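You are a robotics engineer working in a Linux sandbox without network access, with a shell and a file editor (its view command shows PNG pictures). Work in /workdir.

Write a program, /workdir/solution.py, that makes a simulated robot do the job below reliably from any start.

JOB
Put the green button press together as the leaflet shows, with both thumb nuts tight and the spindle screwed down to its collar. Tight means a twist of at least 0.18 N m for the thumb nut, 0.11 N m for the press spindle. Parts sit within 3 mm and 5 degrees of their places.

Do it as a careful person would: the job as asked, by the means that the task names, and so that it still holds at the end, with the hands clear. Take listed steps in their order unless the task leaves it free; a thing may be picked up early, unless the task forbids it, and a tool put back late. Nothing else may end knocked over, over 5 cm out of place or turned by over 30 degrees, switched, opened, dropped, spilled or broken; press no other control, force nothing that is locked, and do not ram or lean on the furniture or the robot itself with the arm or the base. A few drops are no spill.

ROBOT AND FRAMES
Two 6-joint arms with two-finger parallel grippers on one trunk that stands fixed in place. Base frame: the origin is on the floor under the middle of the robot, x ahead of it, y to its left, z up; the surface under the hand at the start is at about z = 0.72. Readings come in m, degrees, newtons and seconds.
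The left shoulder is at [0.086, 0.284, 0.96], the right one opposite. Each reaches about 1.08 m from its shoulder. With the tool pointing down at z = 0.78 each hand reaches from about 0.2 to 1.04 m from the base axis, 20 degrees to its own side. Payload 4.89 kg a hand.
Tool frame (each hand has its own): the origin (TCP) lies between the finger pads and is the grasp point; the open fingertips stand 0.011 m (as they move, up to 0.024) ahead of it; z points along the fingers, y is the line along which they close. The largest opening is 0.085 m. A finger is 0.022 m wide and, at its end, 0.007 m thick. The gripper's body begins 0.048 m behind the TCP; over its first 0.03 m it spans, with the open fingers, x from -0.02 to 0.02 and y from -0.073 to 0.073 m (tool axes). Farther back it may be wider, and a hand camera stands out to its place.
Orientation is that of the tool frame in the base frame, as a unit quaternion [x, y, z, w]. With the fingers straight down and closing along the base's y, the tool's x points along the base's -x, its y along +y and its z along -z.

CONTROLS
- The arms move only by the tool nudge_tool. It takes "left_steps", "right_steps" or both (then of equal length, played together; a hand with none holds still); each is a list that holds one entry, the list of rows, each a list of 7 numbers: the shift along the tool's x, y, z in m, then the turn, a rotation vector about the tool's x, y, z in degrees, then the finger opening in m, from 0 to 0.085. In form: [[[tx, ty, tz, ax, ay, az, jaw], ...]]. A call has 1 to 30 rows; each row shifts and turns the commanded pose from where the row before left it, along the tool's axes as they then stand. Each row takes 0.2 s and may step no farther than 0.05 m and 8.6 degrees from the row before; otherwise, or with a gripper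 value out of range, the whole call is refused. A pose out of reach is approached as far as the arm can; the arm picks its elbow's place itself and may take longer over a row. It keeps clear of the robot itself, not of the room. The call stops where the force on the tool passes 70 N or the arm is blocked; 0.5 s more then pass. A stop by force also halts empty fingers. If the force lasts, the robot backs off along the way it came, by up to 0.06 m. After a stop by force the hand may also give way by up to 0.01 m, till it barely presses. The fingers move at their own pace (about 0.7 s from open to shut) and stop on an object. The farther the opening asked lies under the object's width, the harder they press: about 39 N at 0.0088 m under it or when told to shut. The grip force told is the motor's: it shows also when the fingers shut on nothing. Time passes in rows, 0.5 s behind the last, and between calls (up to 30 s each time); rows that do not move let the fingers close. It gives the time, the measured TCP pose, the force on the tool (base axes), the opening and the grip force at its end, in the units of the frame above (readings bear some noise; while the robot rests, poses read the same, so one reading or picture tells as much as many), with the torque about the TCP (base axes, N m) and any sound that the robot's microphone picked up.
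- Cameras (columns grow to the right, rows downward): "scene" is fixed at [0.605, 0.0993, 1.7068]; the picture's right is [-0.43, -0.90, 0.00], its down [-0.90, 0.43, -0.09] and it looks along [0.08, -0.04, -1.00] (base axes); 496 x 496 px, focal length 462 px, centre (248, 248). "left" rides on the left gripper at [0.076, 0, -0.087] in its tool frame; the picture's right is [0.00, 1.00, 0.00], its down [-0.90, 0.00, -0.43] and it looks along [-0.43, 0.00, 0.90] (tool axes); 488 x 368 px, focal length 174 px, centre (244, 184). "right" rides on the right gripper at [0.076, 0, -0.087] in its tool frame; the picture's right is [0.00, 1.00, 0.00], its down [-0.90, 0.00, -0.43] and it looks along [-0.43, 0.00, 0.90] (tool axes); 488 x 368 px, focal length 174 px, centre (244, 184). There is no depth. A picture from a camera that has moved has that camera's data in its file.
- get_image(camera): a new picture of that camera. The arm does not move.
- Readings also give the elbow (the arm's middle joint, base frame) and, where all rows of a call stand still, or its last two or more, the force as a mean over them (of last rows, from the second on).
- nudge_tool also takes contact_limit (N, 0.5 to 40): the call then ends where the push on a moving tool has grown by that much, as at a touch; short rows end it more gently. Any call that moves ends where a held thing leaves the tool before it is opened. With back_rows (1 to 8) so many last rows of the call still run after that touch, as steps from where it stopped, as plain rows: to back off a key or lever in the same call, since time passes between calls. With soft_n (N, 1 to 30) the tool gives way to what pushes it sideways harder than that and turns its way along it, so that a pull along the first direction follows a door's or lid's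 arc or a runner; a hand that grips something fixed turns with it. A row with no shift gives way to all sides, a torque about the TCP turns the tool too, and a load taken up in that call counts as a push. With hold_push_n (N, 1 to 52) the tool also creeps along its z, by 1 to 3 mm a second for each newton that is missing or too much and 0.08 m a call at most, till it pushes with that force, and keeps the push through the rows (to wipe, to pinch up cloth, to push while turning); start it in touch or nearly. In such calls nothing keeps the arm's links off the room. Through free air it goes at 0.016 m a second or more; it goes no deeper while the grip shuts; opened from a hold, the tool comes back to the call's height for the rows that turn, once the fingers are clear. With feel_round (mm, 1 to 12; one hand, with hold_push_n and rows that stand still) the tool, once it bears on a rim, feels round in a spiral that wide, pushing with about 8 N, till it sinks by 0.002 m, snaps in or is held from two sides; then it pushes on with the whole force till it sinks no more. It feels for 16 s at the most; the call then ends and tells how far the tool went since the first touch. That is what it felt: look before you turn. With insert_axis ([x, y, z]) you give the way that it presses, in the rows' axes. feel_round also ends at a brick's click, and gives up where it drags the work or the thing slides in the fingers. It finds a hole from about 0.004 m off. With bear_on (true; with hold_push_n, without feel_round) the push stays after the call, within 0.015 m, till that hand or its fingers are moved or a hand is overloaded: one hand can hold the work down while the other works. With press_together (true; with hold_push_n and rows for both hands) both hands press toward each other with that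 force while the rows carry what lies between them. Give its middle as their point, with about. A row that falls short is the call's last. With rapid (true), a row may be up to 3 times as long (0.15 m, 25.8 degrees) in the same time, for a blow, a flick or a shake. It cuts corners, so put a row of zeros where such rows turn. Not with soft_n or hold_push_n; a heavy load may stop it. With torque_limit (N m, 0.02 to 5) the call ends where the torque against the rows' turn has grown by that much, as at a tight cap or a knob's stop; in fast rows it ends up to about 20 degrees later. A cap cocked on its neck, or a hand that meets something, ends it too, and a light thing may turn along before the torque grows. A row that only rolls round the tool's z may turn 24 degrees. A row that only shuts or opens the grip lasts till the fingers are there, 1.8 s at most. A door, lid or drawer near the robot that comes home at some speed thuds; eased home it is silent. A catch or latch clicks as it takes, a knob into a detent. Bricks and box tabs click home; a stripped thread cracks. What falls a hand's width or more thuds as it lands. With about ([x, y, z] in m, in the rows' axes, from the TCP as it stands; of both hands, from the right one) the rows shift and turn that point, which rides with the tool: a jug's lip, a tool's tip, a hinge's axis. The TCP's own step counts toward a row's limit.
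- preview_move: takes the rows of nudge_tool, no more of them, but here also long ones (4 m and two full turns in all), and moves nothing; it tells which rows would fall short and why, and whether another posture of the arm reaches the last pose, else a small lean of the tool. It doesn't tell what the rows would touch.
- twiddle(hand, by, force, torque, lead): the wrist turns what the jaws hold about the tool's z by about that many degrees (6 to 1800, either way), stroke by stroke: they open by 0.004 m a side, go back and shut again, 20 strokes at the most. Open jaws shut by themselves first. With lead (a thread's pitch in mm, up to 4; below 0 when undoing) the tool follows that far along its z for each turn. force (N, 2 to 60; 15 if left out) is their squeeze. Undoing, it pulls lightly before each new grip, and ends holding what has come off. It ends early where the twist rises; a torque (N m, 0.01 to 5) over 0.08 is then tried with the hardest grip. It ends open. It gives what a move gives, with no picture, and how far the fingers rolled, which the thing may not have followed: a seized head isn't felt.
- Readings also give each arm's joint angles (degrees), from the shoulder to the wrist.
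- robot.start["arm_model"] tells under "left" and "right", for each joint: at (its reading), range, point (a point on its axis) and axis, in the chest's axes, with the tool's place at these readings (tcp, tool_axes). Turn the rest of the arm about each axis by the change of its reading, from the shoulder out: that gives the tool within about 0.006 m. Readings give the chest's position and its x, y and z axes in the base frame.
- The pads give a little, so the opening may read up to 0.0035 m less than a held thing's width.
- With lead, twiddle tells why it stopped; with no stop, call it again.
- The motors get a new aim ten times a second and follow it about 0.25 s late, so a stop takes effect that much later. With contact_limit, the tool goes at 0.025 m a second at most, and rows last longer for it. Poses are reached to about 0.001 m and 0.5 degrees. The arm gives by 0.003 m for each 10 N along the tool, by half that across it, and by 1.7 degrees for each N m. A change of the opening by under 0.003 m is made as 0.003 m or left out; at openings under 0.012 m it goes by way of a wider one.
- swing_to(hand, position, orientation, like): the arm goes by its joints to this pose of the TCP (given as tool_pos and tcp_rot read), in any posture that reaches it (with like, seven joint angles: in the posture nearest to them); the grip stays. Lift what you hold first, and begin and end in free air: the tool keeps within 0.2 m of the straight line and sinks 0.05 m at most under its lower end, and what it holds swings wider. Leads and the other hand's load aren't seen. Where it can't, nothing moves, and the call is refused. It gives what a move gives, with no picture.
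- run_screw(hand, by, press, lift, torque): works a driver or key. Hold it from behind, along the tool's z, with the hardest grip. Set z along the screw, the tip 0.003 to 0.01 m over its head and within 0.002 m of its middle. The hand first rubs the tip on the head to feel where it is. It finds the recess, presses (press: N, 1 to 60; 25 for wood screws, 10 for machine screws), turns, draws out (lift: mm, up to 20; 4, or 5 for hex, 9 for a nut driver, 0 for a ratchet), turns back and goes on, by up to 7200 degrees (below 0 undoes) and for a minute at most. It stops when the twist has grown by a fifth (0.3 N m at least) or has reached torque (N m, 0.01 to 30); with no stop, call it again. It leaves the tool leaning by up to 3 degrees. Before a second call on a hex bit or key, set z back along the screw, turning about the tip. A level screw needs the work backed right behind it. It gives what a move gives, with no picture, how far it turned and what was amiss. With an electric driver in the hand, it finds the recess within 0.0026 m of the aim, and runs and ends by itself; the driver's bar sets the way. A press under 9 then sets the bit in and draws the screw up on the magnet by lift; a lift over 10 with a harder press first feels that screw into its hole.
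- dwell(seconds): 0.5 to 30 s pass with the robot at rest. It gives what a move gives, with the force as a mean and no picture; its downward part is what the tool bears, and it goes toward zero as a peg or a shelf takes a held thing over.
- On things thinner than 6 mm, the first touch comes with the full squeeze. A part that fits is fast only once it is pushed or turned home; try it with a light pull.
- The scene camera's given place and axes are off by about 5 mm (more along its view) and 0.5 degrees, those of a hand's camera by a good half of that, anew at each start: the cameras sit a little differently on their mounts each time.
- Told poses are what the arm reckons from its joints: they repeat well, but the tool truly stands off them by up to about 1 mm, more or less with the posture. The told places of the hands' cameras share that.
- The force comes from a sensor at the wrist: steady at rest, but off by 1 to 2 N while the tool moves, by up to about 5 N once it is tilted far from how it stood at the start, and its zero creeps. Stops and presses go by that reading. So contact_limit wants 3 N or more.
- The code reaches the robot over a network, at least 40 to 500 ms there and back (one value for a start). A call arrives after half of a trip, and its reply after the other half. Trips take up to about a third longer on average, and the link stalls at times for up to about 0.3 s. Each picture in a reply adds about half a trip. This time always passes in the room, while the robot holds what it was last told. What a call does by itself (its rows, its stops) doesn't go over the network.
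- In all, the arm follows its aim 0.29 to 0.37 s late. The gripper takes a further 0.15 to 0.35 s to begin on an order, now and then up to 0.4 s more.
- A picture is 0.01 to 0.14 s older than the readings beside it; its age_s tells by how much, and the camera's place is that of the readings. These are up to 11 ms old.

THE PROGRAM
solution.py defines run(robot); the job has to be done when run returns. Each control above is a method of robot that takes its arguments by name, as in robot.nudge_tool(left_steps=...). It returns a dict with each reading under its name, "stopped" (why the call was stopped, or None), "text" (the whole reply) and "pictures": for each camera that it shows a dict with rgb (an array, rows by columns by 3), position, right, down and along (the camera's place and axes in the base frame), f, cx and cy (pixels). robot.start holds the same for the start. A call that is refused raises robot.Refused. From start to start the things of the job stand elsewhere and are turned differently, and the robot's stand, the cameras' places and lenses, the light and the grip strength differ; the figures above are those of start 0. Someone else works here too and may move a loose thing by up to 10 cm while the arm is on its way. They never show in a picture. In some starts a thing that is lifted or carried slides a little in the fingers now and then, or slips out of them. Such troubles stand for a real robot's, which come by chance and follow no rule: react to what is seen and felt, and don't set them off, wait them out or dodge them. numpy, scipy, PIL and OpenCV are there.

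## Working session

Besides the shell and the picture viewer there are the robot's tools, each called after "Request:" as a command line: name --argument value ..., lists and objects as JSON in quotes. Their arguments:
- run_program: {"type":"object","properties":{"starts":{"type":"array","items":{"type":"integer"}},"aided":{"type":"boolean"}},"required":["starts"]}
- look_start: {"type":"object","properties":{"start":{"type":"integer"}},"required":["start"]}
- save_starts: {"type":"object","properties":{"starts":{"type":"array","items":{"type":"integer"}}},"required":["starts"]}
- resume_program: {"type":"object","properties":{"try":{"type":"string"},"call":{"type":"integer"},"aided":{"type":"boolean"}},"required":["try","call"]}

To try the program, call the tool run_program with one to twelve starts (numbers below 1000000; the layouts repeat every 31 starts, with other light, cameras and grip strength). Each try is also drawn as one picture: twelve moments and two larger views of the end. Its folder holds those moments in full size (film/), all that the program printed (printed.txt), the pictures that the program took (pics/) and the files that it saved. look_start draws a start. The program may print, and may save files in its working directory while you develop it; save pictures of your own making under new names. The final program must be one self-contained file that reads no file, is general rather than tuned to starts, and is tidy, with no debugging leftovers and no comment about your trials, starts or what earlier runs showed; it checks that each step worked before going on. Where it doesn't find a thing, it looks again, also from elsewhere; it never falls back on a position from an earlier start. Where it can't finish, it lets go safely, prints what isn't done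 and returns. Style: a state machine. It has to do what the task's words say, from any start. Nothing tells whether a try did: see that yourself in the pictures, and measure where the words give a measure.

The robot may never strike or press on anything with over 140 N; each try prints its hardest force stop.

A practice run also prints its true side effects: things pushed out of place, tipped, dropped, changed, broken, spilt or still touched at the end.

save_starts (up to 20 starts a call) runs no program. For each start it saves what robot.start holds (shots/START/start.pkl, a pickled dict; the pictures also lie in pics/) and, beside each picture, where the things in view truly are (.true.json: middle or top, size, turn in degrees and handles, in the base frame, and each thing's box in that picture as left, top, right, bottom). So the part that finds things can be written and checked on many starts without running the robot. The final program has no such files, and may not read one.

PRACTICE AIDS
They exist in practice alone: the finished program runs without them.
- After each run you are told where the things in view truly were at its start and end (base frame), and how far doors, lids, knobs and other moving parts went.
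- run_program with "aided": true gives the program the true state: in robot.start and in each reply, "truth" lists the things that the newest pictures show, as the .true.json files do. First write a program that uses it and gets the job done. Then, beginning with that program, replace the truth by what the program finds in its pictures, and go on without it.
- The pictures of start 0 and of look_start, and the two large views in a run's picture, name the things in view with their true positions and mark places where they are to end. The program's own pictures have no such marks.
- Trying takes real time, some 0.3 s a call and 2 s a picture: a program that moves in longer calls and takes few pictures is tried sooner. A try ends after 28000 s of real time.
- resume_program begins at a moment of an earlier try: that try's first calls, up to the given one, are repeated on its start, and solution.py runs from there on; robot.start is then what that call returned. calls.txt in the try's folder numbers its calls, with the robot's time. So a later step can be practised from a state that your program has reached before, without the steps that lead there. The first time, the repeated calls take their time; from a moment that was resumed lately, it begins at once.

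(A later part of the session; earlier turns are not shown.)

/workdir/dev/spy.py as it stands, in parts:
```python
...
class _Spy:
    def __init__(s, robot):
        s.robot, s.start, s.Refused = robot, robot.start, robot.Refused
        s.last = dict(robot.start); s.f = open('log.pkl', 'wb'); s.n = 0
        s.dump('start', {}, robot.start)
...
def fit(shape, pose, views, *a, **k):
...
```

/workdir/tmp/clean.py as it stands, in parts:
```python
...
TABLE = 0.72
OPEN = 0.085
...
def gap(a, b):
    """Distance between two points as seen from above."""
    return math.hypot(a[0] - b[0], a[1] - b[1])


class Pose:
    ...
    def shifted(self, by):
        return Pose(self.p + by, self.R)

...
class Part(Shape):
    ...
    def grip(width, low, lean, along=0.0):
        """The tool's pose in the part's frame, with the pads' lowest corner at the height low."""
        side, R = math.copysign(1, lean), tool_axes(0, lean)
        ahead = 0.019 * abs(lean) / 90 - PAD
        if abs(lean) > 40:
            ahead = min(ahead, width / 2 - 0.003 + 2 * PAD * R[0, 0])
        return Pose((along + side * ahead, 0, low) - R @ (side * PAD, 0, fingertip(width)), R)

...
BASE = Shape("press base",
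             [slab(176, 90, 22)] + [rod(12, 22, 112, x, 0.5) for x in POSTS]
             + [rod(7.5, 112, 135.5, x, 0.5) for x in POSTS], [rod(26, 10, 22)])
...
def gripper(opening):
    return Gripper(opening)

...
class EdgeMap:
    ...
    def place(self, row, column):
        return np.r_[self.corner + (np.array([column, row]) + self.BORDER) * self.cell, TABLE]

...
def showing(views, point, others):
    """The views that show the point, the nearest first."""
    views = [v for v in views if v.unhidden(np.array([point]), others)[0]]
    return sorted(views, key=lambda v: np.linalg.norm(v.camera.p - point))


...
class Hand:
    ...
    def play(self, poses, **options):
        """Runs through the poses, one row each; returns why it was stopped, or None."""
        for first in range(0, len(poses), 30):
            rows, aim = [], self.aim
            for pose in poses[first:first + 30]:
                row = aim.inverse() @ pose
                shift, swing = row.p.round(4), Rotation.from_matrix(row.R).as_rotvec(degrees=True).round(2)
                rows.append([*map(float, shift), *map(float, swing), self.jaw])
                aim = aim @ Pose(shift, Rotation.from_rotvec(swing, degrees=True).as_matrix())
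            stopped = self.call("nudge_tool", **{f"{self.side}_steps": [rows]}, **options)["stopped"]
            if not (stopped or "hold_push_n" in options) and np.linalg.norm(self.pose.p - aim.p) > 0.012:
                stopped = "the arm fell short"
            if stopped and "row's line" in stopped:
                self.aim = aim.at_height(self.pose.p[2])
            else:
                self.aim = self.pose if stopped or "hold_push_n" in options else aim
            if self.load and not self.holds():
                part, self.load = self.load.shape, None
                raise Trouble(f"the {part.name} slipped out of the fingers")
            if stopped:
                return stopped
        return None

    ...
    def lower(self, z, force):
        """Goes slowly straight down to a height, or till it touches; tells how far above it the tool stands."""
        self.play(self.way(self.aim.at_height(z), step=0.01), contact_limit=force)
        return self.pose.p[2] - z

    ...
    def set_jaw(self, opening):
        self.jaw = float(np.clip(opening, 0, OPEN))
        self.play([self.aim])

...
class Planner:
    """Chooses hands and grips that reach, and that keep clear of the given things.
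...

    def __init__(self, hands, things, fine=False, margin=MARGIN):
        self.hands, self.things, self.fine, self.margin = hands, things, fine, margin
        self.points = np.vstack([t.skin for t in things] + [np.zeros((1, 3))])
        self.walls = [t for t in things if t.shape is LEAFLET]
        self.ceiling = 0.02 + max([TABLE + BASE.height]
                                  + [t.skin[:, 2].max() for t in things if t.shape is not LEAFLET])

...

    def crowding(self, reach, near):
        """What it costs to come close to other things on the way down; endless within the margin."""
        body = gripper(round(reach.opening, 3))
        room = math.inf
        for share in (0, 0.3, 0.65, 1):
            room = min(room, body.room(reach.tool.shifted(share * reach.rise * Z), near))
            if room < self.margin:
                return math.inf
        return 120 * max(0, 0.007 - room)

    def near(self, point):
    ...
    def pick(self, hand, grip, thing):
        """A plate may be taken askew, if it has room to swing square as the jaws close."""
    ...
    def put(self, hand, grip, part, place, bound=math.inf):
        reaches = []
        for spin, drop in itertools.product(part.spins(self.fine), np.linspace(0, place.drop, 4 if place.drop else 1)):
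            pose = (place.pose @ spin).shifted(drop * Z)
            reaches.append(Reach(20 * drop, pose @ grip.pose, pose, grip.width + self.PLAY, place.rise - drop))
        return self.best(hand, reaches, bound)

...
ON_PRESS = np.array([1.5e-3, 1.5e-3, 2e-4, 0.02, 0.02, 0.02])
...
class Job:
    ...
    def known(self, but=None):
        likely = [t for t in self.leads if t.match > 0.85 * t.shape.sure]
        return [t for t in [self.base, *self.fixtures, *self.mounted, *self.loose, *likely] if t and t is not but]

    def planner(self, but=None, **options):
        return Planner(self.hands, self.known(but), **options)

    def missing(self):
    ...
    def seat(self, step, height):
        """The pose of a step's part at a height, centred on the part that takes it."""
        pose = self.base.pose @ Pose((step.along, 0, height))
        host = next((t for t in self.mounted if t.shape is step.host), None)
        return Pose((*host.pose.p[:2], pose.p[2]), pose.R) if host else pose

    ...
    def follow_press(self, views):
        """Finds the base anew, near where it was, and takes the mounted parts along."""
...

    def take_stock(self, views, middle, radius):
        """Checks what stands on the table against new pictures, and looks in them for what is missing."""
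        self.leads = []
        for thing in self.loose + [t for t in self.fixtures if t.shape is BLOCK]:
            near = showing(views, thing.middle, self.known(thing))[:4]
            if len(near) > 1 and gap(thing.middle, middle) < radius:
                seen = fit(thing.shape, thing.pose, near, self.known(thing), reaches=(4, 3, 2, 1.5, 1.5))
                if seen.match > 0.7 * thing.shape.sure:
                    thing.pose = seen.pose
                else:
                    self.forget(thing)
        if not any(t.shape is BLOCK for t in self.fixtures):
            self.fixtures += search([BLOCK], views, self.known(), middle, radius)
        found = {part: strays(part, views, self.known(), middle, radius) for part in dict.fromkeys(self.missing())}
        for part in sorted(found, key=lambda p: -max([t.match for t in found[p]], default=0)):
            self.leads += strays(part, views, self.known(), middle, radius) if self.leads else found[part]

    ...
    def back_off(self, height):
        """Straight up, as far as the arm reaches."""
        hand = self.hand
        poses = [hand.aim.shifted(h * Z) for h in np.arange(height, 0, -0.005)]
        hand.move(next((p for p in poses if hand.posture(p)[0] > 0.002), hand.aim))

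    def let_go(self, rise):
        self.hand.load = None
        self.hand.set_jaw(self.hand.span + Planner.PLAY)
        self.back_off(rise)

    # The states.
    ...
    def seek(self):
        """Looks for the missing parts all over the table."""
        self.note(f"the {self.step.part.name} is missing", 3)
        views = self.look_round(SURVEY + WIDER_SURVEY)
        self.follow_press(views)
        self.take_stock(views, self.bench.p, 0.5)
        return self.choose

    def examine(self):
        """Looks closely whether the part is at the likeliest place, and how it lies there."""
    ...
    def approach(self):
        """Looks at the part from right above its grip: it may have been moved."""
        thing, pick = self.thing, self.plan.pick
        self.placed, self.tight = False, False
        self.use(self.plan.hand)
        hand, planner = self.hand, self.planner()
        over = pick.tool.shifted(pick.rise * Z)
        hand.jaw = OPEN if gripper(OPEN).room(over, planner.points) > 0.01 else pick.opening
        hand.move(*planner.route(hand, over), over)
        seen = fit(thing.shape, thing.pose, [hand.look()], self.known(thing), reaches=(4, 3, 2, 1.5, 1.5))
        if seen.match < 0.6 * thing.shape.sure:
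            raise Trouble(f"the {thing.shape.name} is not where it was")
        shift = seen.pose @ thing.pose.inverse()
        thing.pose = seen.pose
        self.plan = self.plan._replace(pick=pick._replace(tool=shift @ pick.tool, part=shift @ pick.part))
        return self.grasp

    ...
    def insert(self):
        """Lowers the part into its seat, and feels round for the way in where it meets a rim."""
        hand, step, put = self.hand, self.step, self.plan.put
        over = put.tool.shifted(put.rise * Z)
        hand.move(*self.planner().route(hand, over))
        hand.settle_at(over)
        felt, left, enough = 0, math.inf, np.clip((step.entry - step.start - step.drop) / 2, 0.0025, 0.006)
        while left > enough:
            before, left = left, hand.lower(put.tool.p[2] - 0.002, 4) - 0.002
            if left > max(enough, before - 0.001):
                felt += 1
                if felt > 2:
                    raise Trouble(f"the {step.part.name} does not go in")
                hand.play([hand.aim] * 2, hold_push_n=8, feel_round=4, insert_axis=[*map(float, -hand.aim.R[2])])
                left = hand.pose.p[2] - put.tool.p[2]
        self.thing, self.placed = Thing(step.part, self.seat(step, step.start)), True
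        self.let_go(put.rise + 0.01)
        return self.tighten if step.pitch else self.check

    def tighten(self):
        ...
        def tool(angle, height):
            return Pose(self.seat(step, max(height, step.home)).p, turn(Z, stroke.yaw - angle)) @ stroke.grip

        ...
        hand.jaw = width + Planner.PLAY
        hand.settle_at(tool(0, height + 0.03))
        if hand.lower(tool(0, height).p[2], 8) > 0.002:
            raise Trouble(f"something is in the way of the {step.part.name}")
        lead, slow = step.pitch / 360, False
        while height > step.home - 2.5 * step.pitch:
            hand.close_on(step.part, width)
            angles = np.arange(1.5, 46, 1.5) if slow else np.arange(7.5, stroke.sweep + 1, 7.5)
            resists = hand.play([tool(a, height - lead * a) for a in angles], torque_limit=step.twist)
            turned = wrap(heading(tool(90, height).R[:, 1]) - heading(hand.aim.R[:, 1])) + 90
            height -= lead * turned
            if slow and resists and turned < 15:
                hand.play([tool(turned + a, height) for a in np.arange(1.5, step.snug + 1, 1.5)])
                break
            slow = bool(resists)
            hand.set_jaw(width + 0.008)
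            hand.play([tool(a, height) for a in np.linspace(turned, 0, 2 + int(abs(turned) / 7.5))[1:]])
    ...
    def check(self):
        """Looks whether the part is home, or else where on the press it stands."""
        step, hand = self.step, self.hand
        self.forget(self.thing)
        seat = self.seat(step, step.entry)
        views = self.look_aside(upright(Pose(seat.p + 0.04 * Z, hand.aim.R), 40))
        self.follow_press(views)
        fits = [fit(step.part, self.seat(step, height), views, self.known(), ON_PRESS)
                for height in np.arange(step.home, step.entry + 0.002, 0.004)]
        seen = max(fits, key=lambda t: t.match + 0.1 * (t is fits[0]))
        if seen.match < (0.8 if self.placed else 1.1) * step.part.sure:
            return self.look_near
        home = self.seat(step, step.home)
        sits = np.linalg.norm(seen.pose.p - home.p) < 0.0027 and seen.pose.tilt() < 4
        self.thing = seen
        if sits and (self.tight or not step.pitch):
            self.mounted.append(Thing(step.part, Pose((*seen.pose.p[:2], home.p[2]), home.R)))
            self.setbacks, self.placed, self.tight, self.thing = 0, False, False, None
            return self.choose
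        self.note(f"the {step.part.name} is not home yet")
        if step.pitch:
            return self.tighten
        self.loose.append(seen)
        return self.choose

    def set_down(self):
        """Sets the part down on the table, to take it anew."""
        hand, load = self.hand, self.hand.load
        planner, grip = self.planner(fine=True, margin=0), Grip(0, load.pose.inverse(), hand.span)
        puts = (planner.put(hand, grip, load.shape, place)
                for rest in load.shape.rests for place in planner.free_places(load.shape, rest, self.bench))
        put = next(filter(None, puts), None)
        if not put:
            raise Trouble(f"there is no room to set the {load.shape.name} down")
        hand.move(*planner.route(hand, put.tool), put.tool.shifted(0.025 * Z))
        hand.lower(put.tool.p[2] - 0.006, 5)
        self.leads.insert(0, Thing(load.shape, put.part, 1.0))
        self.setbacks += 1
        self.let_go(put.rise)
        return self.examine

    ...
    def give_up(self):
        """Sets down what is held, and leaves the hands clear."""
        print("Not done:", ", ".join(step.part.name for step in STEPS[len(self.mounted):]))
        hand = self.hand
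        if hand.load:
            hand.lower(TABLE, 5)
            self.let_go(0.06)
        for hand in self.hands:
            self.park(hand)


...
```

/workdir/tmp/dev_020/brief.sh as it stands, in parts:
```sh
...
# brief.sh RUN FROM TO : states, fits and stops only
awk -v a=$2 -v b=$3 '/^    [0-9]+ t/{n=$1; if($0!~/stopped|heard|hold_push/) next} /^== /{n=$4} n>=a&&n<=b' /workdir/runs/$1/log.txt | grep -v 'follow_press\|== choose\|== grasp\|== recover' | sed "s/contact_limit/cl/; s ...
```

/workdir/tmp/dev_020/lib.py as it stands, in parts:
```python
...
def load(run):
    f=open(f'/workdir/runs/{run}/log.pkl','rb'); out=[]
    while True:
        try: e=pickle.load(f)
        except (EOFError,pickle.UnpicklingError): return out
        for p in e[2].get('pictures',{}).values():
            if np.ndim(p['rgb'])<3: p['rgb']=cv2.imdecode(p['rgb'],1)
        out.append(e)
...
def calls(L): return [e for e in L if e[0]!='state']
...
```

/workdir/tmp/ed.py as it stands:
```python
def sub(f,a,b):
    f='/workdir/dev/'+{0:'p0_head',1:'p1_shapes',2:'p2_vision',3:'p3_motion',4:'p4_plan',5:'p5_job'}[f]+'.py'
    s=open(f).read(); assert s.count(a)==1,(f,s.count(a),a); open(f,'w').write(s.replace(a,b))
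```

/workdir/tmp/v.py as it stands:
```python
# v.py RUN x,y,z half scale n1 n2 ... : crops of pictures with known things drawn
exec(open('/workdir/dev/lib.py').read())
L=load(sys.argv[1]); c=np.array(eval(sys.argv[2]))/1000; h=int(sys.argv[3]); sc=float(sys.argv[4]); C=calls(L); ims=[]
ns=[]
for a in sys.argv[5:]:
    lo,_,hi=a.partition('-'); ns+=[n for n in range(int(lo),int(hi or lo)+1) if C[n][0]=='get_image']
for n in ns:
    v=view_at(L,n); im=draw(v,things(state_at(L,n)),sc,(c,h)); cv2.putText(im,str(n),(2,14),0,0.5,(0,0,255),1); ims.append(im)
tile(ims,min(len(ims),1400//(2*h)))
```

View /workdir/runs/023_start234/film.png

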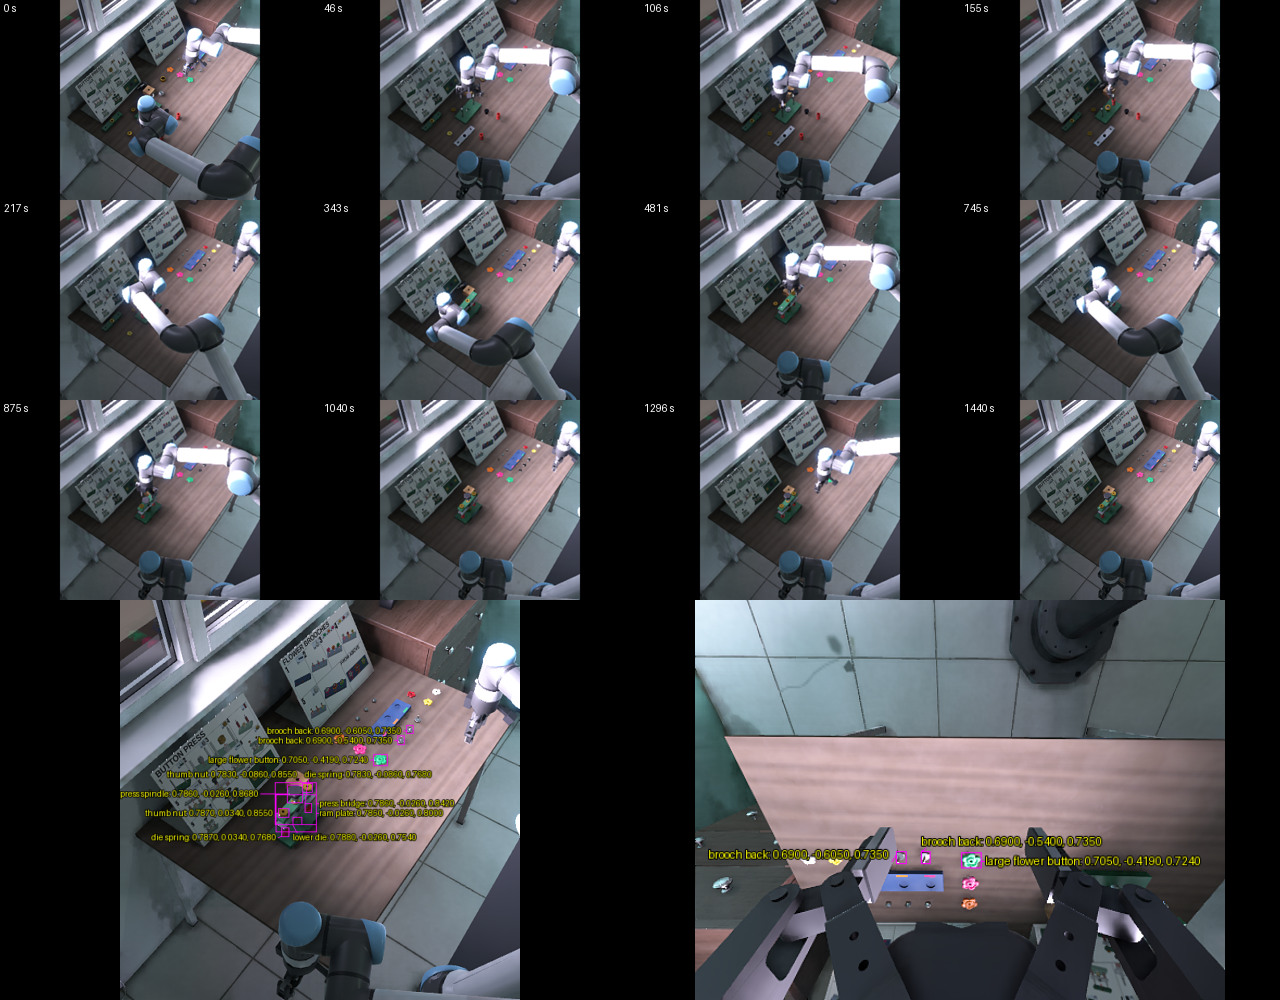

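```bash
cd /workdir; sed -n '422,478p' runs/023_start234/log.txt | sed "s/contact_limit/cl/; s/torque_limit/tl/; s/hold_push_n/hp/; s/stopped in row/row/; s/: the force on the tool changed.*/ touch/" | cut -c1-210; ls runs/023_start234/film
```

```text
== approach call 342 step 9 tilt 72 direct True w22 lean 17/56 cost 4.2
    343 t821 l 18  p(413.5 443.9 1019.6) F(1.3 -0.5 -0.2) M[0.1, 0.18, -0.01] w85.2 
    344 t827 r 22  p(949.5 -173.2 816.2) F(0.6 0.4 -0.1) M[-0.05, 0.05, 0.04] w85.2 
  fit[approach] press spindle m0.38 at(949.6 -166.2 735.7) d(0.4 0.9 -0.0) r(-0.0 0.0 -0.8)
== grasp call 345 step 9
    346 t829 r 3  p(949.6 -172.4 816.4) F(0.5 0.5 0.0) M[-0.05, 0.06, 0.02] w34.0 
    347 t830 r 3  p(949.2 -171.5 817.6) F(0.5 0.4 -0.2) M[-0.04, 0.07, 0.04] w34.0 
    348 t834 r 7 {'cl': 8} p(949.0 -171.8 756.8) F(0.6 0.4 -0.1) M[-0.05, 0.06, 0.02] w34.0 
    349 t835 r 1  p(949.2 -171.8 757.2) F(1.5 0.7 1.0) M[-0.09, 0.07, 0.05] w21.6 
    350 t837 r 4  p(949.4 -171.8 816.8) F(0.3 0.4 -1.5) M[-0.03, 0.0, 0.01] w21.6 
== carry call 350 step 9
    351 t843 r 27  p(756.6 -102.9 937.2) F(0.9 0.2 -0.8) M[-0.06, 0.05, 0.05] w21.6 
    353 t845 r 5  p(794.6 -42.3 937.2) F(0.9 -0.2 -0.6) M[-0.03, 0.05, 0.03] w21.6 
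  fit[see_hold] press spindle m0.28 at(1.8 0.1 22.5) d(1.0 0.1 0.4) r(0.0 -2.1 0.1)
  fit[follow_press] press base m0.64 at(786.3 -24.0 787.8) d(0.5 0.8 0.0) r(0.0 0.0 0.2)
== insert call 354 step 9
    355 t848 r 7  p(797.4 -40.3 932.8) F(1.0 0.3 -0.3) M[-0.15, -0.03, 0.11] w21.6 
    356 t849 r 3  p(797.6 -40.6 909.9) F(1.0 0.3 -0.2) M[-0.13, -0.03, 0.09] w21.6 
    357 t850 r 3  p(796.7 -40.8 909.2) F(1.1 0.2 -0.1) M[-0.15, -0.03, 0.12] w21.6 
    358 t853 r 4 {'cl': 4} p(796.0 -41.7 877.1) F(3.3 -0.6 -3.7) M[0.16, 0.14, 0.1] w21.2 row 4 (right hand) touch
    359 t854 r 1  p(796.7 -40.8 878.5) F(0.9 0.0 0.2) M[-0.03, 0.01, 0.06] w34.4 
    360 t855 r 3  p(796.8 -40.9 918.3) F(0.6 0.1 -0.3) M[-0.02, 0.03, 0.05] w34.4 
== tighten call 360 step 9
    361 t863 r 30  p(725.9 -5.1 952.9) F(0.8 0.2 0.1) M[0.01, 0.1, 0.02] w85.2 
    362 t864 r 5  p(719.2 -1.1 951.4) F(0.9 0.1 0.0) M[0.01, 0.13, 0.01] w85.2 
    364 t866 r 5  p(786.8 -24.7 950.5) F(0.1 0.7 -0.2) M[-0.1, 0.05, 0.01] w85.2 
  fit[follow_press] press base m0.83 at(786.8 -25.4 787.8) d(0.4 -1.4 0.0) r(0.0 -0.0 0.2)
    366 t868 r 3  p(787.5 -25.7 941.1) F(0.3 0.4 0.3) M[-0.09, 0.06, 0.01] w60.4 
    367 t869 r 3  p(787.6 -25.6 940.3) F(0.6 0.3 0.4) M[-0.06, 0.08, 0.02] w60.4 
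    368 t871 r 3 {'cl': 8} p(787.2 -26.2 910.1) F(0.0 0.1 0.0) M[0.0, 0.0, 0.04] w60.4 
    369 t873 r 1  p(787.3 -26.2 910.2) F(0.5 0.0 0.3) M[-0.01, 0.08, 0.02] w0.0 
!!  tighten Trouble('the jaws missed the press spindle')
== recover call 369 step 9
    370 t875 r 1  p(787.3 -26.2 910.2) F(0.2 0.0 0.6) M[-0.02, 0.04, 0.03] w55.2 
    371 t876 r 4  p(787.8 -25.6 969.8) F(0.5 0.4 -0.3) M[-0.05, 0.09, -0.01] w55.2 
== check call 371 step 9
    372 t879 r 6  p(724.7 -4.7 921.9) F(10.1 -6.0 23.9) M[0.15, -0.93, -0.26] w86.8 
!!  check Trouble('the right arm was stopped: the arm fell short')
== recover call 372 step 9
    373 t880 r 1  p(724.7 -4.3 922.1) F(9.7 -5.3 24.3) M[0.17, -0.97, -0.23] w86.8 
    374 t882 r 4  p(722.8 -2.6 967.0) F(0.5 0.2 -0.5) M[-0.02, 0.08, -0.01] w85.2 
!!  recover Trouble('the right arm was stopped: the arm fell short')
== recover call 374 step 9
    375 t883 r 1  p(722.9 -2.6 967.0) F(0.6 0.3 -0.4) M[-0.03, 0.1, -0.01] w85.2 
    376 t884 r 4  p(722.8 -2.7 1027.4) F(0.2 0.3 -0.4) M[-0.04, 0.04, 0.01] w85.2 
== check call 376 step 9
    377 t886 r 6  p(719.1 -1.9 913.3) F(-1.4 1.5 12.3) M[-0.06, -0.38, 0.05] w84.4 
    379 t888 r 5  p(787.0 -25.5 908.7) F(-1.3 1.0 3.9) M[0.01, -0.15, 0.05] w85.6 
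  fit[follow_press] press base m0.72 at(786.7 -25.6 787.8) d(-0.1 -0.2 0.0) r(-0.0 -0.0 -0.1)
== look_near call 380 step 9
    381 t895 r 30  p(787.0 -25.5 907.2) F(0.1 0.6 -0.1) M[-0.06, 0.03, 0.0] w85.2 
    383 t900 r 21  p(786.8 -25.3 909.8) F(0.2 0.1 -0.3) M[0.01, -0.01, 0.0] w85.2 
    385 t906 r 21  p(786.5 -24.9 907.1) F(0.2 0.4 0.0) M[-0.05, 0.03, 0.0] w85.2 
  fit[take_stock] spindle block m0.77 at(876.3 -155.6 740.0) d(0.0 -0.0 0.0) r(-0.0 0.0 -0.0)
  strays press spindle 
== choose call 386 step 9
== seek call 386 step 9
00_0s.png
01_46s.png
02_106s.png
03_155s.png
04_217s.png
05_343s.png
06_481s.png
07_745s.png
08_875s.png
09_1040s.png
10_1296s.png
11_1440s.png
```

```bash
cd /workdir; n=$(grep -n "in the way of the press spindle" runs/023_start240/log.txt | head -1 | cut -d: -f1); sed -n "$((n-14)),$((n+90))p" runs/023_start240/log.txt | sed "s/contact_limit/cl/; s/torque_limit/tl/; s/hold_push_n/hp/; s/stopped in row/row/; s/: the force on the tool changed.*/ touch/" | grep -v "follow_press\|take_stock" | cut -c1-170 | grep "^==\|!!\|cl'\|fit\|strays"
```

```text
== check call 387 step 8
  fit[check] thumb nut m0.65 at(834.9 184.6 855.5) d(0.5 0.0 -0.0) r(0.5 0.4 -0.0)
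  fit[check] thumb nut m0.43 at(832.9 184.4 859.4) d(-1.5 -0.1 -0.1) r(0.1 0.3 -0.0)
== choose call 391 step 9
== approach call 391 step 9 tilt 72 direct True w47 lean 34/40 cost 3.3
  fit[approach] press spindle m0.40 at(915.7 -79.2 735.7) d(1.3 -1.6 0.0) r(-0.0 0.0 -1.3)
== grasp call 393 step 9
    396 t1045 l 6 {'cl': 8} p(876.5 -74.4 777.5) F(0.2 0.3 0.1) M[0.02, 0.05, -0.11] w60.4 row 6 (left hand) touch
!!  grasp Trouble('something is in the way of the press spindle')
== recover call 396 step 9
== look_near call 398 step 9
  strays press spindle 0.46(915.4 -75.1 735.7)t72 0.17(839.9 -271.2 757.8)t180 0.16(935.3 -282.7 735.7)t72
== choose call 404 step 9
== examine call 404 step 9
  fit[examine] press spindle m0.47 at(915.5 -74.7 735.7) d(0.0 0.4 -0.0) r(-0.0 0.0 -0.7)
  fit[propped] press spindle m0.48 at(915.5 -74.7 735.0) d(0.1 -0.0 -0.7) r(0.1 1.1 -0.0)
== choose call 411 step 9
== approach call 411 step 9 tilt 72 direct True w47 lean 40/34 cost 3.5
  fit[approach] press spindle m0.46 at(914.9 -77.1 735.7) d(-0.5 -2.4 0.0) r(0.0 0.0 -3.4)
== grasp call 413 step 9
    415 t1117 l 6 {'cl': 8} p(875.7 -68.5 778.9) F(0.1 0.7 -0.7) M[-0.08, -0.03, -0.17] w60.4 row 5 (left hand) touch
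!!  grasp Trouble('something is in the way of the press spindle')
== recover call 415 step 9
== look_near call 417 step 9
  strays press spindle 0.46(915.8 -74.3 735.7)t72 0.16(927.0 -271.2 757.8)t180
== choose call 424 step 9
== examine call 424 step 9
  fit[examine] press spindle m0.45 at(915.6 -74.6 735.7) d(-0.2 -0.3 -0.0) r(0.0 0.0 -1.8)
  fit[propped] press spindle m0.47 at(915.7 -74.7 734.3) d(0.2 -0.1 -1.4) r(0.2 1.7 0.0)
== choose call 431 step 9
== approach call 431 step 9 tilt 72 direct True w47 lean 42/32 cost 3.4
  fit[approach] press spindle m0.49 at(914.5 -76.7 735.7) d(-1.0 -2.1 -0.0) r(-0.0 -0.0 -3.0)
== grasp call 433 step 9
    435 t1193 l 7 {'cl': 8} p(875.4 -68.4 776.6) F(0.1 0.3 -0.8) M[0.0, -0.07, -0.15] w60.4 row 6 (left hand) touch
!!  grasp Trouble('something is in the way of the press spindle')
== recover call 435 step 9
== look_near call 437 step 9
  strays press spindle 0.47(915.7 -75.0 735.7)t72 0.18(922.4 -268.3 757.8)t180
== choose call 444 step 9
== examine call 444 step 9
  fit[examine] press spindle m0.46 at(915.7 -74.8 735.7) d(0.0 0.2 -0.0) r(0.0 0.0 -0.3)
  fit[propped] press spindle m0.48 at(915.9 -74.5 734.6) d(0.2 0.2 -1.1) r(0.3 2.5 0.2)
== choose call 451 step 9
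== approach call 451 step 9 tilt 72 direct True w47 lean 44/30 cost 3.2
  fit[approach] press spindle m0.41 at(915.3 -76.6 735.7) d(-0.4 -1.8 0.0) r(0.0 0.0 -1.1)
== grasp call 453 step 9
    455 t1268 l 7 {'cl': 8} p(875.3 -69.6 754.8) F(0.0 0.3 -0.2) M[0.03, -0.01, -0.09] w60.4 
== carry call 457 step 9
  fit[see_hold] press spindle m0.43 at(-17.4 -0.0 44.1) d(-0.7 -0.0 2.3) r(-0.0 -0.0 -0.0)
== insert call 461 step 9
    464 t1286 l 4 {'cl': 4} p(838.8 131.0 913.3) F(-1.1 0.8 -0.1) M[-0.26, -0.08, 0.0] w46.7 row 4 (left hand) touch
== tighten call 466 step 9
```

```bash
cd /workdir; python3 tmp/v.py 023_start234 787,-25,870 170 2 352-354 363-365 378-386; sed -n '350,372p' runs/023_start234/calls.txt | cut -c1-200; python3 - <<'E'
exec(open('/workdir/dev/lib.py').read())
L=load('023_start234'); C=calls(L)
for n in (358,359,360,361,368,369): print(n,C[n][2]['text'][:900].replace('\n',' | '))
E
```

```text
350 836.9 s nudge_tool
351 843.1 s nudge_tool
352 843.2 s get_image
353 845.0 s nudge_tool
354 845.1 s get_image
355 847.5 s nudge_tool
356 848.9 s nudge_tool
357 850.3 s nudge_tool
358 852.6 s nudge_tool
359 854.0 s nudge_tool
360 855.4 s nudge_tool
361 862.6 s nudge_tool
362 864.4 s nudge_tool
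363 864.5 s get_image
364 866.4 s nudge_tool
365 866.4 s get_image
366 867.9 s nudge_tool
367 869.3 s nudge_tool
368 871.4 s nudge_tool
369 873.1 s nudge_tool
370 874.9 s nudge_tool
371 876.5 s nudge_tool
372 879.1 s nudge_tool
358 time_s: 852.6 | left_tool_pos: [0.4136, 0.444, 1.0196] | left_tcp_rot: [-0.009, 1.0, 0.0, 0.002] | left_contact_force: [1.8, 0.0, -0.5] | left_moment: [0.0, 0.25, -0.03] | left_width: 0.0852 | left_gripper_force: 0.0 | left_joint angles: [-26.2, -21.2, 0.0, 125.2, 104.2, 89.9, -25.2] | left_elbow: [-0.075, 0.3461, 1.3559] | right_tool_pos: [0.796, -0.0417, 0.8771] | right_tcp_rot: [0.442, 0.761, 0.236, -0.411] | right_contact_force: [3.3, -0.6, -3.7] | right_moment: [0.16, 0.14, 0.1] | right_width: 0.0212 | right_gripper_force: 35.8 | right_joint angles: [4.7, 64.3, 0.0, 37.3, 68.7, 41.0, 49.6] | right_elbow: [0.4411, -0.382, 1.1441] | right joints allow a turn about the tool's z of: [120.0, -220.0] | chest position: [0.0003, 0.0, 0.96] | chest axes: [[1.0, 0.0, -0.0002], [0.0, 1.0, 0.0], [0.0002, 0.0, 1.0]] | stopped in row 4 (right hand): the force on the tool changed by as much as was asked; the commanded pose now lies on t
359 time_s: 854.0 | left_tool_pos: [0.4135, 0.444, 1.0197] | left_tcp_rot: [-0.009, 1.0, 0.0, 0.002] | left_contact_force: [1.3, 0.1, -0.6] | left_mean force: [1.44, 0.06, -0.48] | left_moment: [-0.02, 0.16, -0.02] | left_width: 0.0852 | left_gripper_force: 0.1 | left_joint angles: [-26.2, -21.2, 0.0, 125.2, 104.2, 89.9, -25.2] | left_elbow: [-0.075, 0.3461, 1.3559] | right_tool_pos: [0.7967, -0.0408, 0.8785] | right_tcp_rot: [0.442, 0.764, 0.235, -0.408] | right_contact_force: [0.9, 0.0, 0.2] | right_mean force: [0.81, -0.26, -0.16] | right_moment: [-0.03, 0.01, 0.06] | right_width: 0.0344 | right_gripper_force: 0.1 | right_joint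 angles: [4.8, 64.3, 0.0, 37.1, 69.0, 41.2, 49.9] | right_elbow: [0.441, -0.3812, 1.144] | right joints allow a turn about the tool's z of: [120.0, -220.0] | chest position: [0.0001, 0.0, 0.96] | chest axes: [[1.0, 0.0, 0.0], [0.0, 1.0, 0.0], [0.0, 0.0, 1.0]]
360 time_s: 855.4 | left_tool_pos: [0.4135, 0.444, 1.0197] | left_tcp_rot: [-0.009, 1.0, 0.0, 0.002] | left_contact_force: [1.3, 0.4, -0.5] | left_mean force: [1.42, 0.07, -0.43] | left_moment: [-0.04, 0.18, -0.03] | left_width: 0.0852 | left_gripper_force: 0.0 | left_joint angles: [-26.2, -21.2, 0.0, 125.2, 104.2, 89.9, -25.2] | left_elbow: [-0.075, 0.3461, 1.3559] | right_tool_pos: [0.7968, -0.0409, 0.9183] | right_tcp_rot: [0.442, 0.764, 0.235, -0.408] | right_contact_force: [0.6, 0.1, -0.3] | right_mean force: [0.61, 0.23, 0.08] | right_moment: [-0.02, 0.03, 0.05] | right_width: 0.0344 | right_gripper_force: 0.0 | right_joint angles: [4.8, 62.8, 0.0, 34.1, 64.5, 41.2, 49.9] | right_elbow: [0.4359, -0.3809, 1.1539] | right joints allow a turn about the tool's z of: [120.0, -220.0] | chest position: [0.0001, 0.0, 0.96] | chest axes: [[1.0, 0.0, 0.0], [0.0, 1.0, 0.0], [0.0, 0.0, 1.0]]
361 time_s: 862.6 | left_tool_pos: [0.4135, 0.444, 1.0197] | left_tcp_rot: [-0.009, 1.0, 0.0, 0.002] | left_contact_force: [1.0, 0.1, -0.4] | left_moment: [-0.01, 0.13, -0.05] | left_width: 0.0852 | left_gripper_force: 0.0 | left_joint angles: [-26.2, -21.1, 0.0, 125.2, 104.2, 89.9, -25.2] | left_elbow: [-0.075, 0.3461, 1.3559] | right_tool_pos: [0.7259, -0.0051, 0.9529] | right_tcp_rot: [-0.703, 0.709, 0.046, 0.011] | right_contact_force: [0.8, 0.2, 0.1] | right_moment: [0.01, 0.1, 0.02] | right_width: 0.0852 | right_gripper_force: 0.0 | right_joint angles: [20.4, 42.7, 0.0, 58.5, 100.3, 84.7, -69.2] | right_elbow: [0.328, -0.313, 1.2719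] | right joints allow a turn about the tool's z of: [240.0, -100.0] | chest position: [0.0001, 0.0, 0.96] | chest axes: [[1.0, 0.0, 0.0], [0.0, 1.0, 0.0], [0.0, 0.0, 1.0]]
368 time_s: 871.4 | left_tool_pos: [0.4135, 0.444, 1.0197] | left_tcp_rot: [-0.009, 1.0, 0.0, 0.002] | left_contact_force: [1.5, -0.1, -0.8] | left_moment: [0.02, 0.19, -0.05] | left_width: 0.0852 | left_gripper_force: 0.0 | left_joint angles: [-26.2, -21.2, 0.0, 125.2, 104.2, 89.9, -25.2] | left_elbow: [-0.075, 0.3461, 1.3559] | right_tool_pos: [0.7872, -0.0262, 0.9101] | right_tcp_rot: [0.792, -0.61, 0.0, 0.001] | right_contact_force: [0.0, 0.1, 0.0] | right_moment: [0.0, 0.0, 0.04] | right_width: 0.0604 | right_gripper_force: 0.1 | right_joint angles: [19.1, 51.3, 0.0, 49.6, 100.7, 90.1, -85.7] | right_elbow: [0.3711, -0.305, 1.2261] | right joints allow a turn about the tool's z of: [260.0, -90.0] | chest position: [0.0001, 0.0, 0.96] | chest axes: [[1.0, 0.0, 0.0], [0.0, 1.0, 0.0], [0.0, 0.0, 1.0]]
369 time_s: 873.1 | left_tool_pos: [0.4135, 0.444, 1.0197] | left_tcp_rot: [-0.009, 1.0, 0.0, 0.002] | left_contact_force: [1.3, -0.2, -0.7] | left_mean force: [1.25, 0.09, -0.42] | left_moment: [0.03, 0.17, -0.05] | left_width: 0.0852 | left_gripper_force: 0.1 | left_joint angles: [-26.2, -21.2, 0.0, 125.2, 104.2, 89.9, -25.2] | left_elbow: [-0.075, 0.3461, 1.3559] | right_tool_pos: [0.7873, -0.0262, 0.9102] | right_tcp_rot: [0.792, -0.61, 0.0, 0.001] | right_contact_force: [0.5, 0.0, 0.3] | right_mean force: [0.32, 0.08, 0.37] | right_moment: [-0.01, 0.08, 0.02] | right_width: 0.0 | right_gripper_force: 25.8 | right_joint angles: [19.1, 51.3, 0.0, 49.5, 100.7, 90.1, -85.7] | right_elbow: [0.3711, -0.305, 1.2261] | right joints allow a turn about the tool's z of: [260.0, -90.0] | chest position: [0.0001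, 0.0, 0.96] | chest axes: [[1.0, 0.0, 0.0], [0.0, 1.0, 0.0], [0.0, 0.0, 1.0]]
```

View /workdir/tmp/m.png

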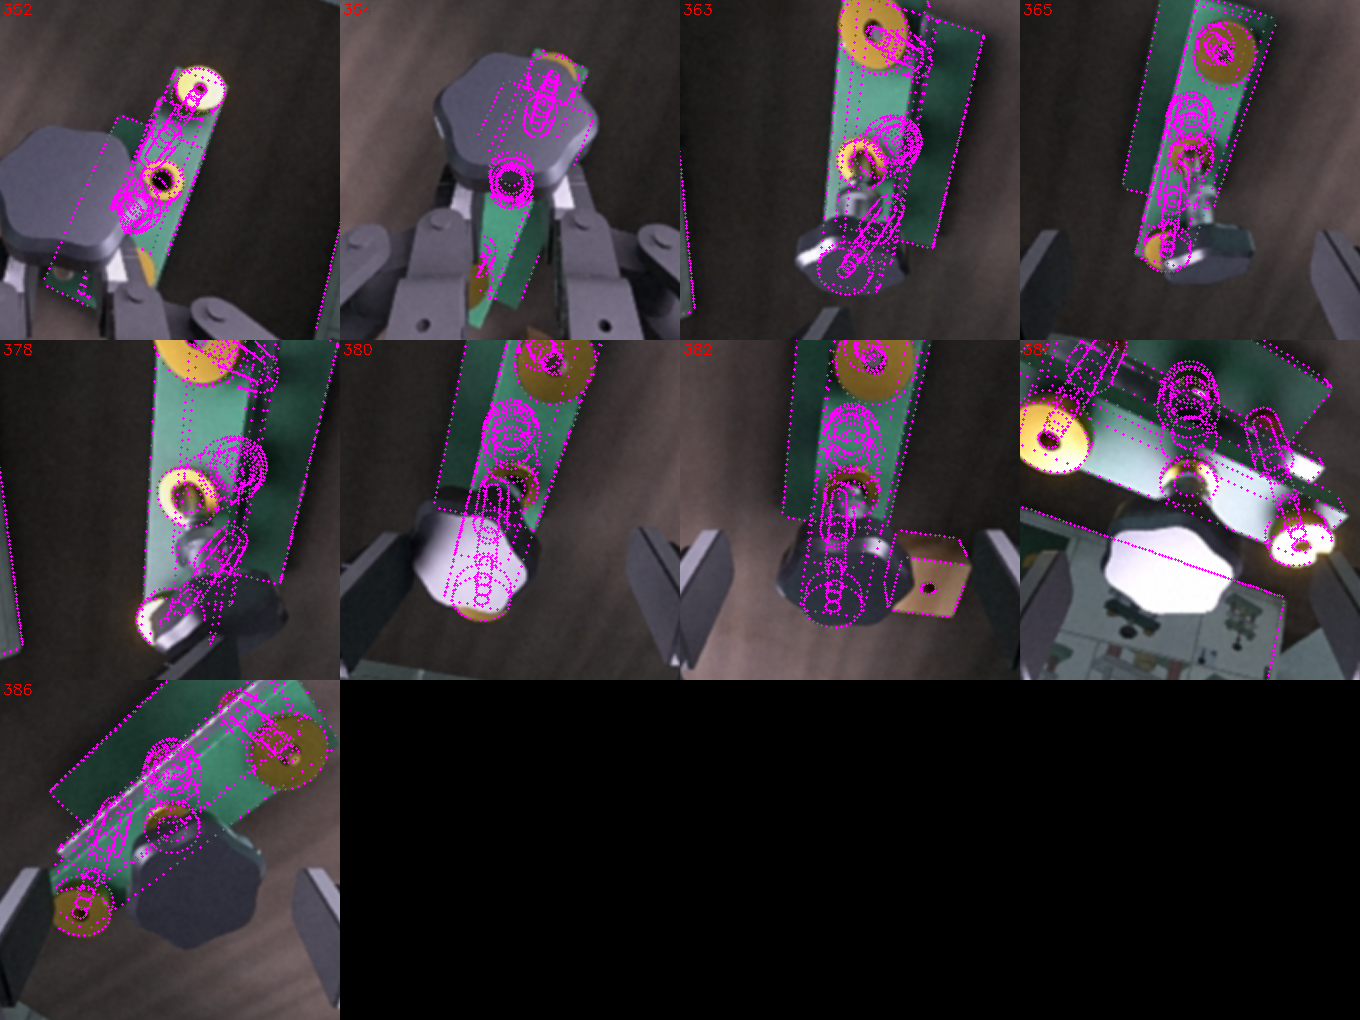

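```bash
cd /workdir; cat tmp/w1.py; python3 tmp/w1.py 023_start240:396 023_start240:415 023_start240:435 023_start240:455; python3 tmp/v.py 023_start240 890,-75,740 170 2 392-393 412-413 404-411 452-453; grep -B3 -A3 " 396 t\| 415 t\| 455 t" runs/023_start240/log.txt | cut -c1-130
```

```text
exec(open('/workdir/dev/lib.py').read())
def touch(run,n):
    L=load(run); C=calls(L); d=C[n][2]; side='left' if 'left_steps' in C[n][1] else 'right'
    tool=Pose(d[side+'_tool_pos'],Rotation.from_quat(d[side+'_tcp_rot']).as_matrix()); g=gripper(round(d[side+'_width'],3))
    K=things(state_at(L,n-1)); out=[]
    for t in K:
        loc=tool.inverse()(t.skin); D=np.maximum.reduceat(loc@g.normals.T-g.offsets,g.firsts,axis=1); i,j=np.unravel_index(D.argmin(),D.shape)
        if D[i,j]<.02: out.append(f'{t.shape.name} {D[i,j]*1000:.1f} solid{j} at{(loc[i]*1000).round()}')
    c=tool(g.corners); k=c[:,2].argmin()
    F=np.array(d[side+'_contact_force'])-C[n-1][2][side+'_contact_force']; M=np.array(d[side+'_moment'])-C[n-1][2][side+'_moment']
    print(run,n,side,'table',round((c[k,2]-TABLE)*1000,1),(g.corners[k]*1000).round(),out,'F',F@tool.R,'M',M@tool.R,'arm',(np.cross(F,M)/(F@F)@tool.R*1000).round())
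for a in sys.argv[1:]:
    r,n=a.split(':'); touch(r,int(n))
023_start240 396 left table 26.8 [11. 38. 19.] ['spindle block -0.7 solid1 at[-10.  37.  17.]', 'press spindle 4.4 solid1 at[ 8. 26. 24.]'] F [-0.35  0.12 -0.18] M [ 0.04  0.05 -0.03] arm [  37. -101. -135.]
023_start240 415 left table 27.0 [11. 38. 19.] ['spindle block -1.7 solid1 at[-7. 36. 17.]', 'press bridge 17.4 solid3 at[ -19.   85. -109.]', 'press spindle 4.1 solid1 at[10. 27. 23.]'] F [-0.23  0.27  0.34] M [ 0.1   0.05 -0.  ] arm [ -82.  135. -164.]
023_start240 435 left table 24.9 [11. 38. 19.] ['spindle block -1.6 solid1 at[-9. 36. 16.]', 'press bridge 17.2 solid3 at[ -25.   85. -109.]', 'press spindle 3.5 solid1 at[12. 27. 23.]'] F [ 0.58 -0.22  0.42] M [-0.01 -0.09  0.03] arm [ 55. -35. -95.]
023_start240 455 left table 3.0 [11. 38. 19.] ['spindle block 1.4 solid1 at[-12.  37.  16.]', 'press bridge 18.7 solid3 at[ -39.   85. -109.]', 'press spindle 8.2 solid4 at[ -5. -22.  22.]'] F [ 0.42 -0.61 -0.26] M [-0.08 -0.09 -0.03] arm [  -5.   56. -140.]
== grasp call 393 step 9
    394 t1040 l 3  p(879.0 -74.2 817.2) F(-0.3 0.3 0.2) M[0.02, 0.0, -0.07] w60.4 
    395 t1042 l 3  p(876.8 -74.3 817.1) F(0.0 0.1 -0.2) M[0.07, 0.0, -0.1] w60.4 
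    396 t1045 l 6 {'contact_limit': 8} p(876.5 -74.4 777.5) F(0.2 0.3 0.1) M[0.02, 0.05, -0.11] w60.4 stopped in row 6 (left hand)
!!  grasp Trouble('something is in the way of the press spindle')
== recover call 396 step 9
    397 t1047 l 1  p(876.6 -74.3 777.5) F(0.2 0.2 -0.5) M[0.03, 0.0, -0.1] w68.3 
--
  fit[approach] press spindle m0.46 at(914.9 -77.1 735.7) d(-0.5 -2.4 0.0) r(0.0 0.0 -3.4)
== grasp call 413 step 9
    414 t1114 l 3  p(875.5 -68.7 815.7) F(-0.3 0.5 -0.5) M[0.0, -0.07, -0.1] w60.4 
    415 t1117 l 6 {'contact_limit': 8} p(875.7 -68.5 778.9) F(0.1 0.7 -0.7) M[-0.08, -0.03, -0.17] w60.4 stopped in row 5 (left ha
!!  grasp Trouble('something is in the way of the press spindle')
== recover call 415 step 9
    416 t1119 l 1  p(875.7 -68.4 779.0) F(0.0 0.8 -0.6) M[-0.04, -0.04, -0.17] w68.3 
--
  fit[approach] press spindle m0.41 at(915.3 -76.6 735.7) d(-0.4 -1.8 0.0) r(0.0 0.0 -1.1)
== grasp call 453 step 9
    454 t1264 l 3  p(875.3 -69.5 815.3) F(0.5 0.9 -0.3) M[-0.01, 0.05, -0.19] w60.4 
    455 t1268 l 7 {'contact_limit': 8} p(875.3 -69.6 754.8) F(0.0 0.3 -0.2) M[0.03, -0.01, -0.09] w60.4 
    456 t1270 l 1  p(875.3 -69.6 755.1) F(0.3 0.7 0.1) M[-0.01, 0.05, -0.14] w47.3 
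    457 t1272 l 4  p(875.4 -69.8 815.1) F(0.1 0.6 -1.2) M[0.02, 0.0, -0.17] w47.3 
== carry call 457 step 9
```

View /workdir/tmp/m.png

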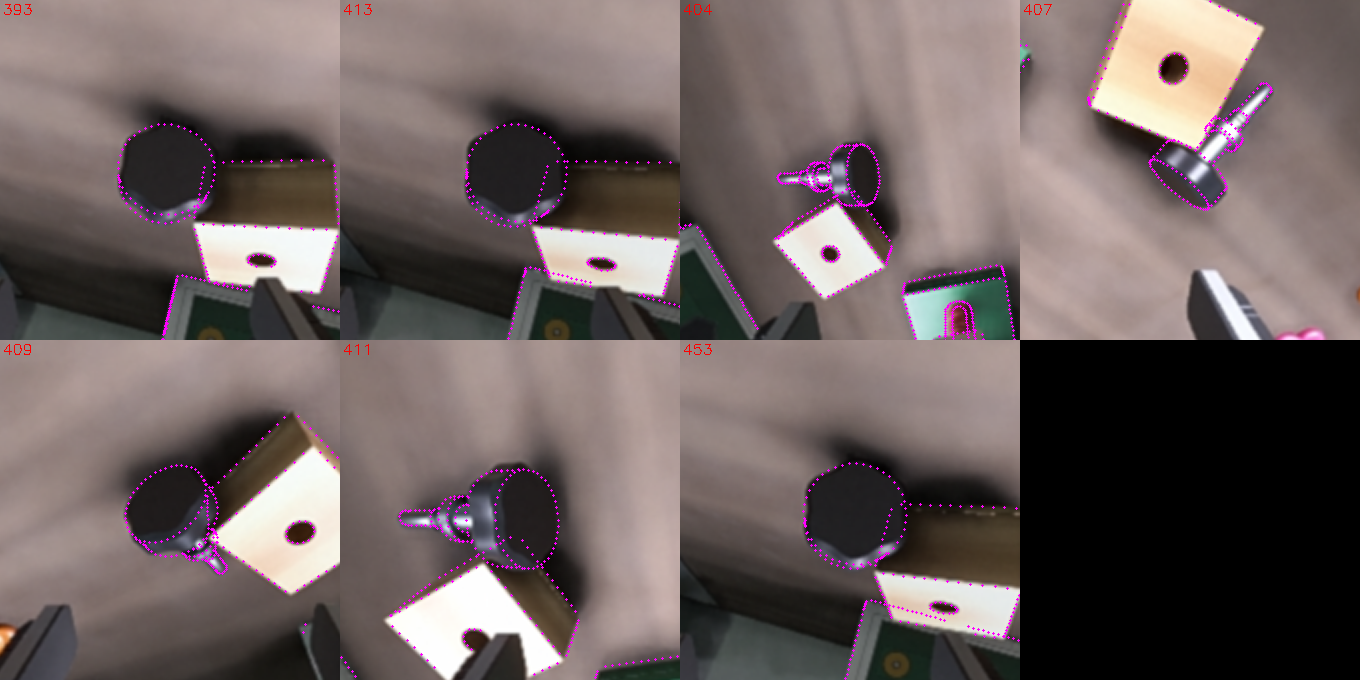

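```bash
cd /workdir; python3 - <<'E'
exec(open('/workdir/tmp/ed.py').read())
sub(4,'''    def __init__(self, hands, things, fine=False, margin=MARGIN):''','''    def __init__(self, hands, things, fine=False, margin=MARGIN, top=0.0):''')
sub(4,'''        self.ceiling = 0.02 + max([TABLE + BASE.height]
''','''        self.ceiling = 0.02 + max([TABLE + BASE.height, top]
''')
sub(4,'''    def crowding(self, reach, near):
        """What it costs to come close to other things on the way down; endless within the margin."""
        body = gripper(round(reach.opening, 3))
        room = math.inf
        for share in (0, 0.3, 0.65, 1):
            room = min(room, body.room(reach.tool.shifted(share * reach.rise * Z), near))
            if room < self.margin:
                return math.inf
        return 120 * max(0, 0.007 - room)
''','''    def crowding(self, reach, near):
        """What it costs to come close to other things on the way down; endless within the margin."""
        body = gripper(round(reach.opening, 3))
        room = math.inf
        for share in (0, 0.15, 0.3, 0.45, 0.7, 1):
            room = min(room, body.room(reach.tool.shifted(share * reach.rise * Z), near))
            if room < self.margin:
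                return math.inf
        return 120 * max(0, 0.007 - room)
''')
sub(4,'''        reaches = []
        for spin, drop in''','''        reaches, opening = [], max(grip.width, part.width) + self.PLAY
        for spin, drop in''')
sub(4,"pose, grip.width + self.PLAY, place.rise - drop))","pose, opening, place.rise - drop))")
sub(5,'''        return Planner(self.hands, self.known(but), **options)
''','''        top = TABLE + self.step.start + self.step.part.height if self.placed else 0.0
        return Planner(self.hands, self.known(but), top=top, **options)
''')
sub(5,'''    def let_go(self, rise):
        self.hand.load = None
        self.hand.set_jaw(self.hand.span + Planner.PLAY)
        self.back_off(rise)
''','''    def let_go(self, opening, rise):
        self.hand.load = None
        self.hand.set_jaw(opening)
        self.back_off(rise)
''')
sub(5,"self.let_go(put.rise + 0.01)","self.let_go(put.opening, put.rise + 0.01)")
sub(5,"self.let_go(put.rise)","self.let_go(put.opening, put.rise)")
sub(5,"self.let_go(0.06)","self.let_go(OPEN, 0.06)")
sub(5,'''    def take_stock(self''','''    def find_on_press(self, views):
        """The step's part where it stands on the press, or None."""
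        step = self.step
        fits = [fit(step.part, self.seat(step, height), views, self.known(), ON_PRESS)
                for height in np.arange(step.home, step.entry + 0.002, 0.004)]
        seen = max(fits, key=lambda t: t.match + 0.1 * (t is fits[0]))
        return seen if seen.match > (0.8 if self.placed else 1.1) * step.part.sure else None

    def take_stock(self''')
sub(5,'''        fits = [fit(step.part, self.seat(step, height), views, self.known(), ON_PRESS)
                for height in np.arange(step.home, step.entry + 0.002, 0.004)]
        seen = max(fits, key=lambda t: t.match + 0.1 * (t is fits[0]))
        if seen.match < (0.8 if self.placed else 1.1) * step.part.sure:
            return self.look_near
''','''        seen = self.find_on_press(views)
        if not seen:
            return self.look_near
''')
sub(5,'''        self.follow_press(views)
        self.take_stock(views, self.bench.p, 0.5)
''','''        self.follow_press(views)
        if self.find_on_press(showing(views, self.seat(self.step, self.step.entry + 0.01).p, [])[:6]):
            return self.check
        self.take_stock(views, self.bench.p, 0.5)
''')
sub(5,'''        hand, planner = self.hand, self.planner()
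        over = pick.tool''','''        hand, planner = self.hand, self.planner()
        over = pick.tool''')
sub(5,'''        self.plan = self.plan._replace(pick=pick._replace(tool=shift @ pick.tool, part=shift @ pick.part))
''','''        planner, tools = self.planner(thing, margin=-1), [shift @ pick.tool, pick.tool]
        picks = [pick._replace(tool=t, part=shift @ pick.part) for t in tools if gap(t.p, tools[0].p) < 0.005]
        self.plan = self.plan._replace(pick=min(picks, key=lambda p: max(0.5, planner.crowding(p, planner.points))))
''')
E
grep -n "find_on_press\|\"check\"" dev/spy.py
```

```text
46:    if who not in ("search", "strays", "poses_at") and not (who == "check" and t.match < 0.3):
```

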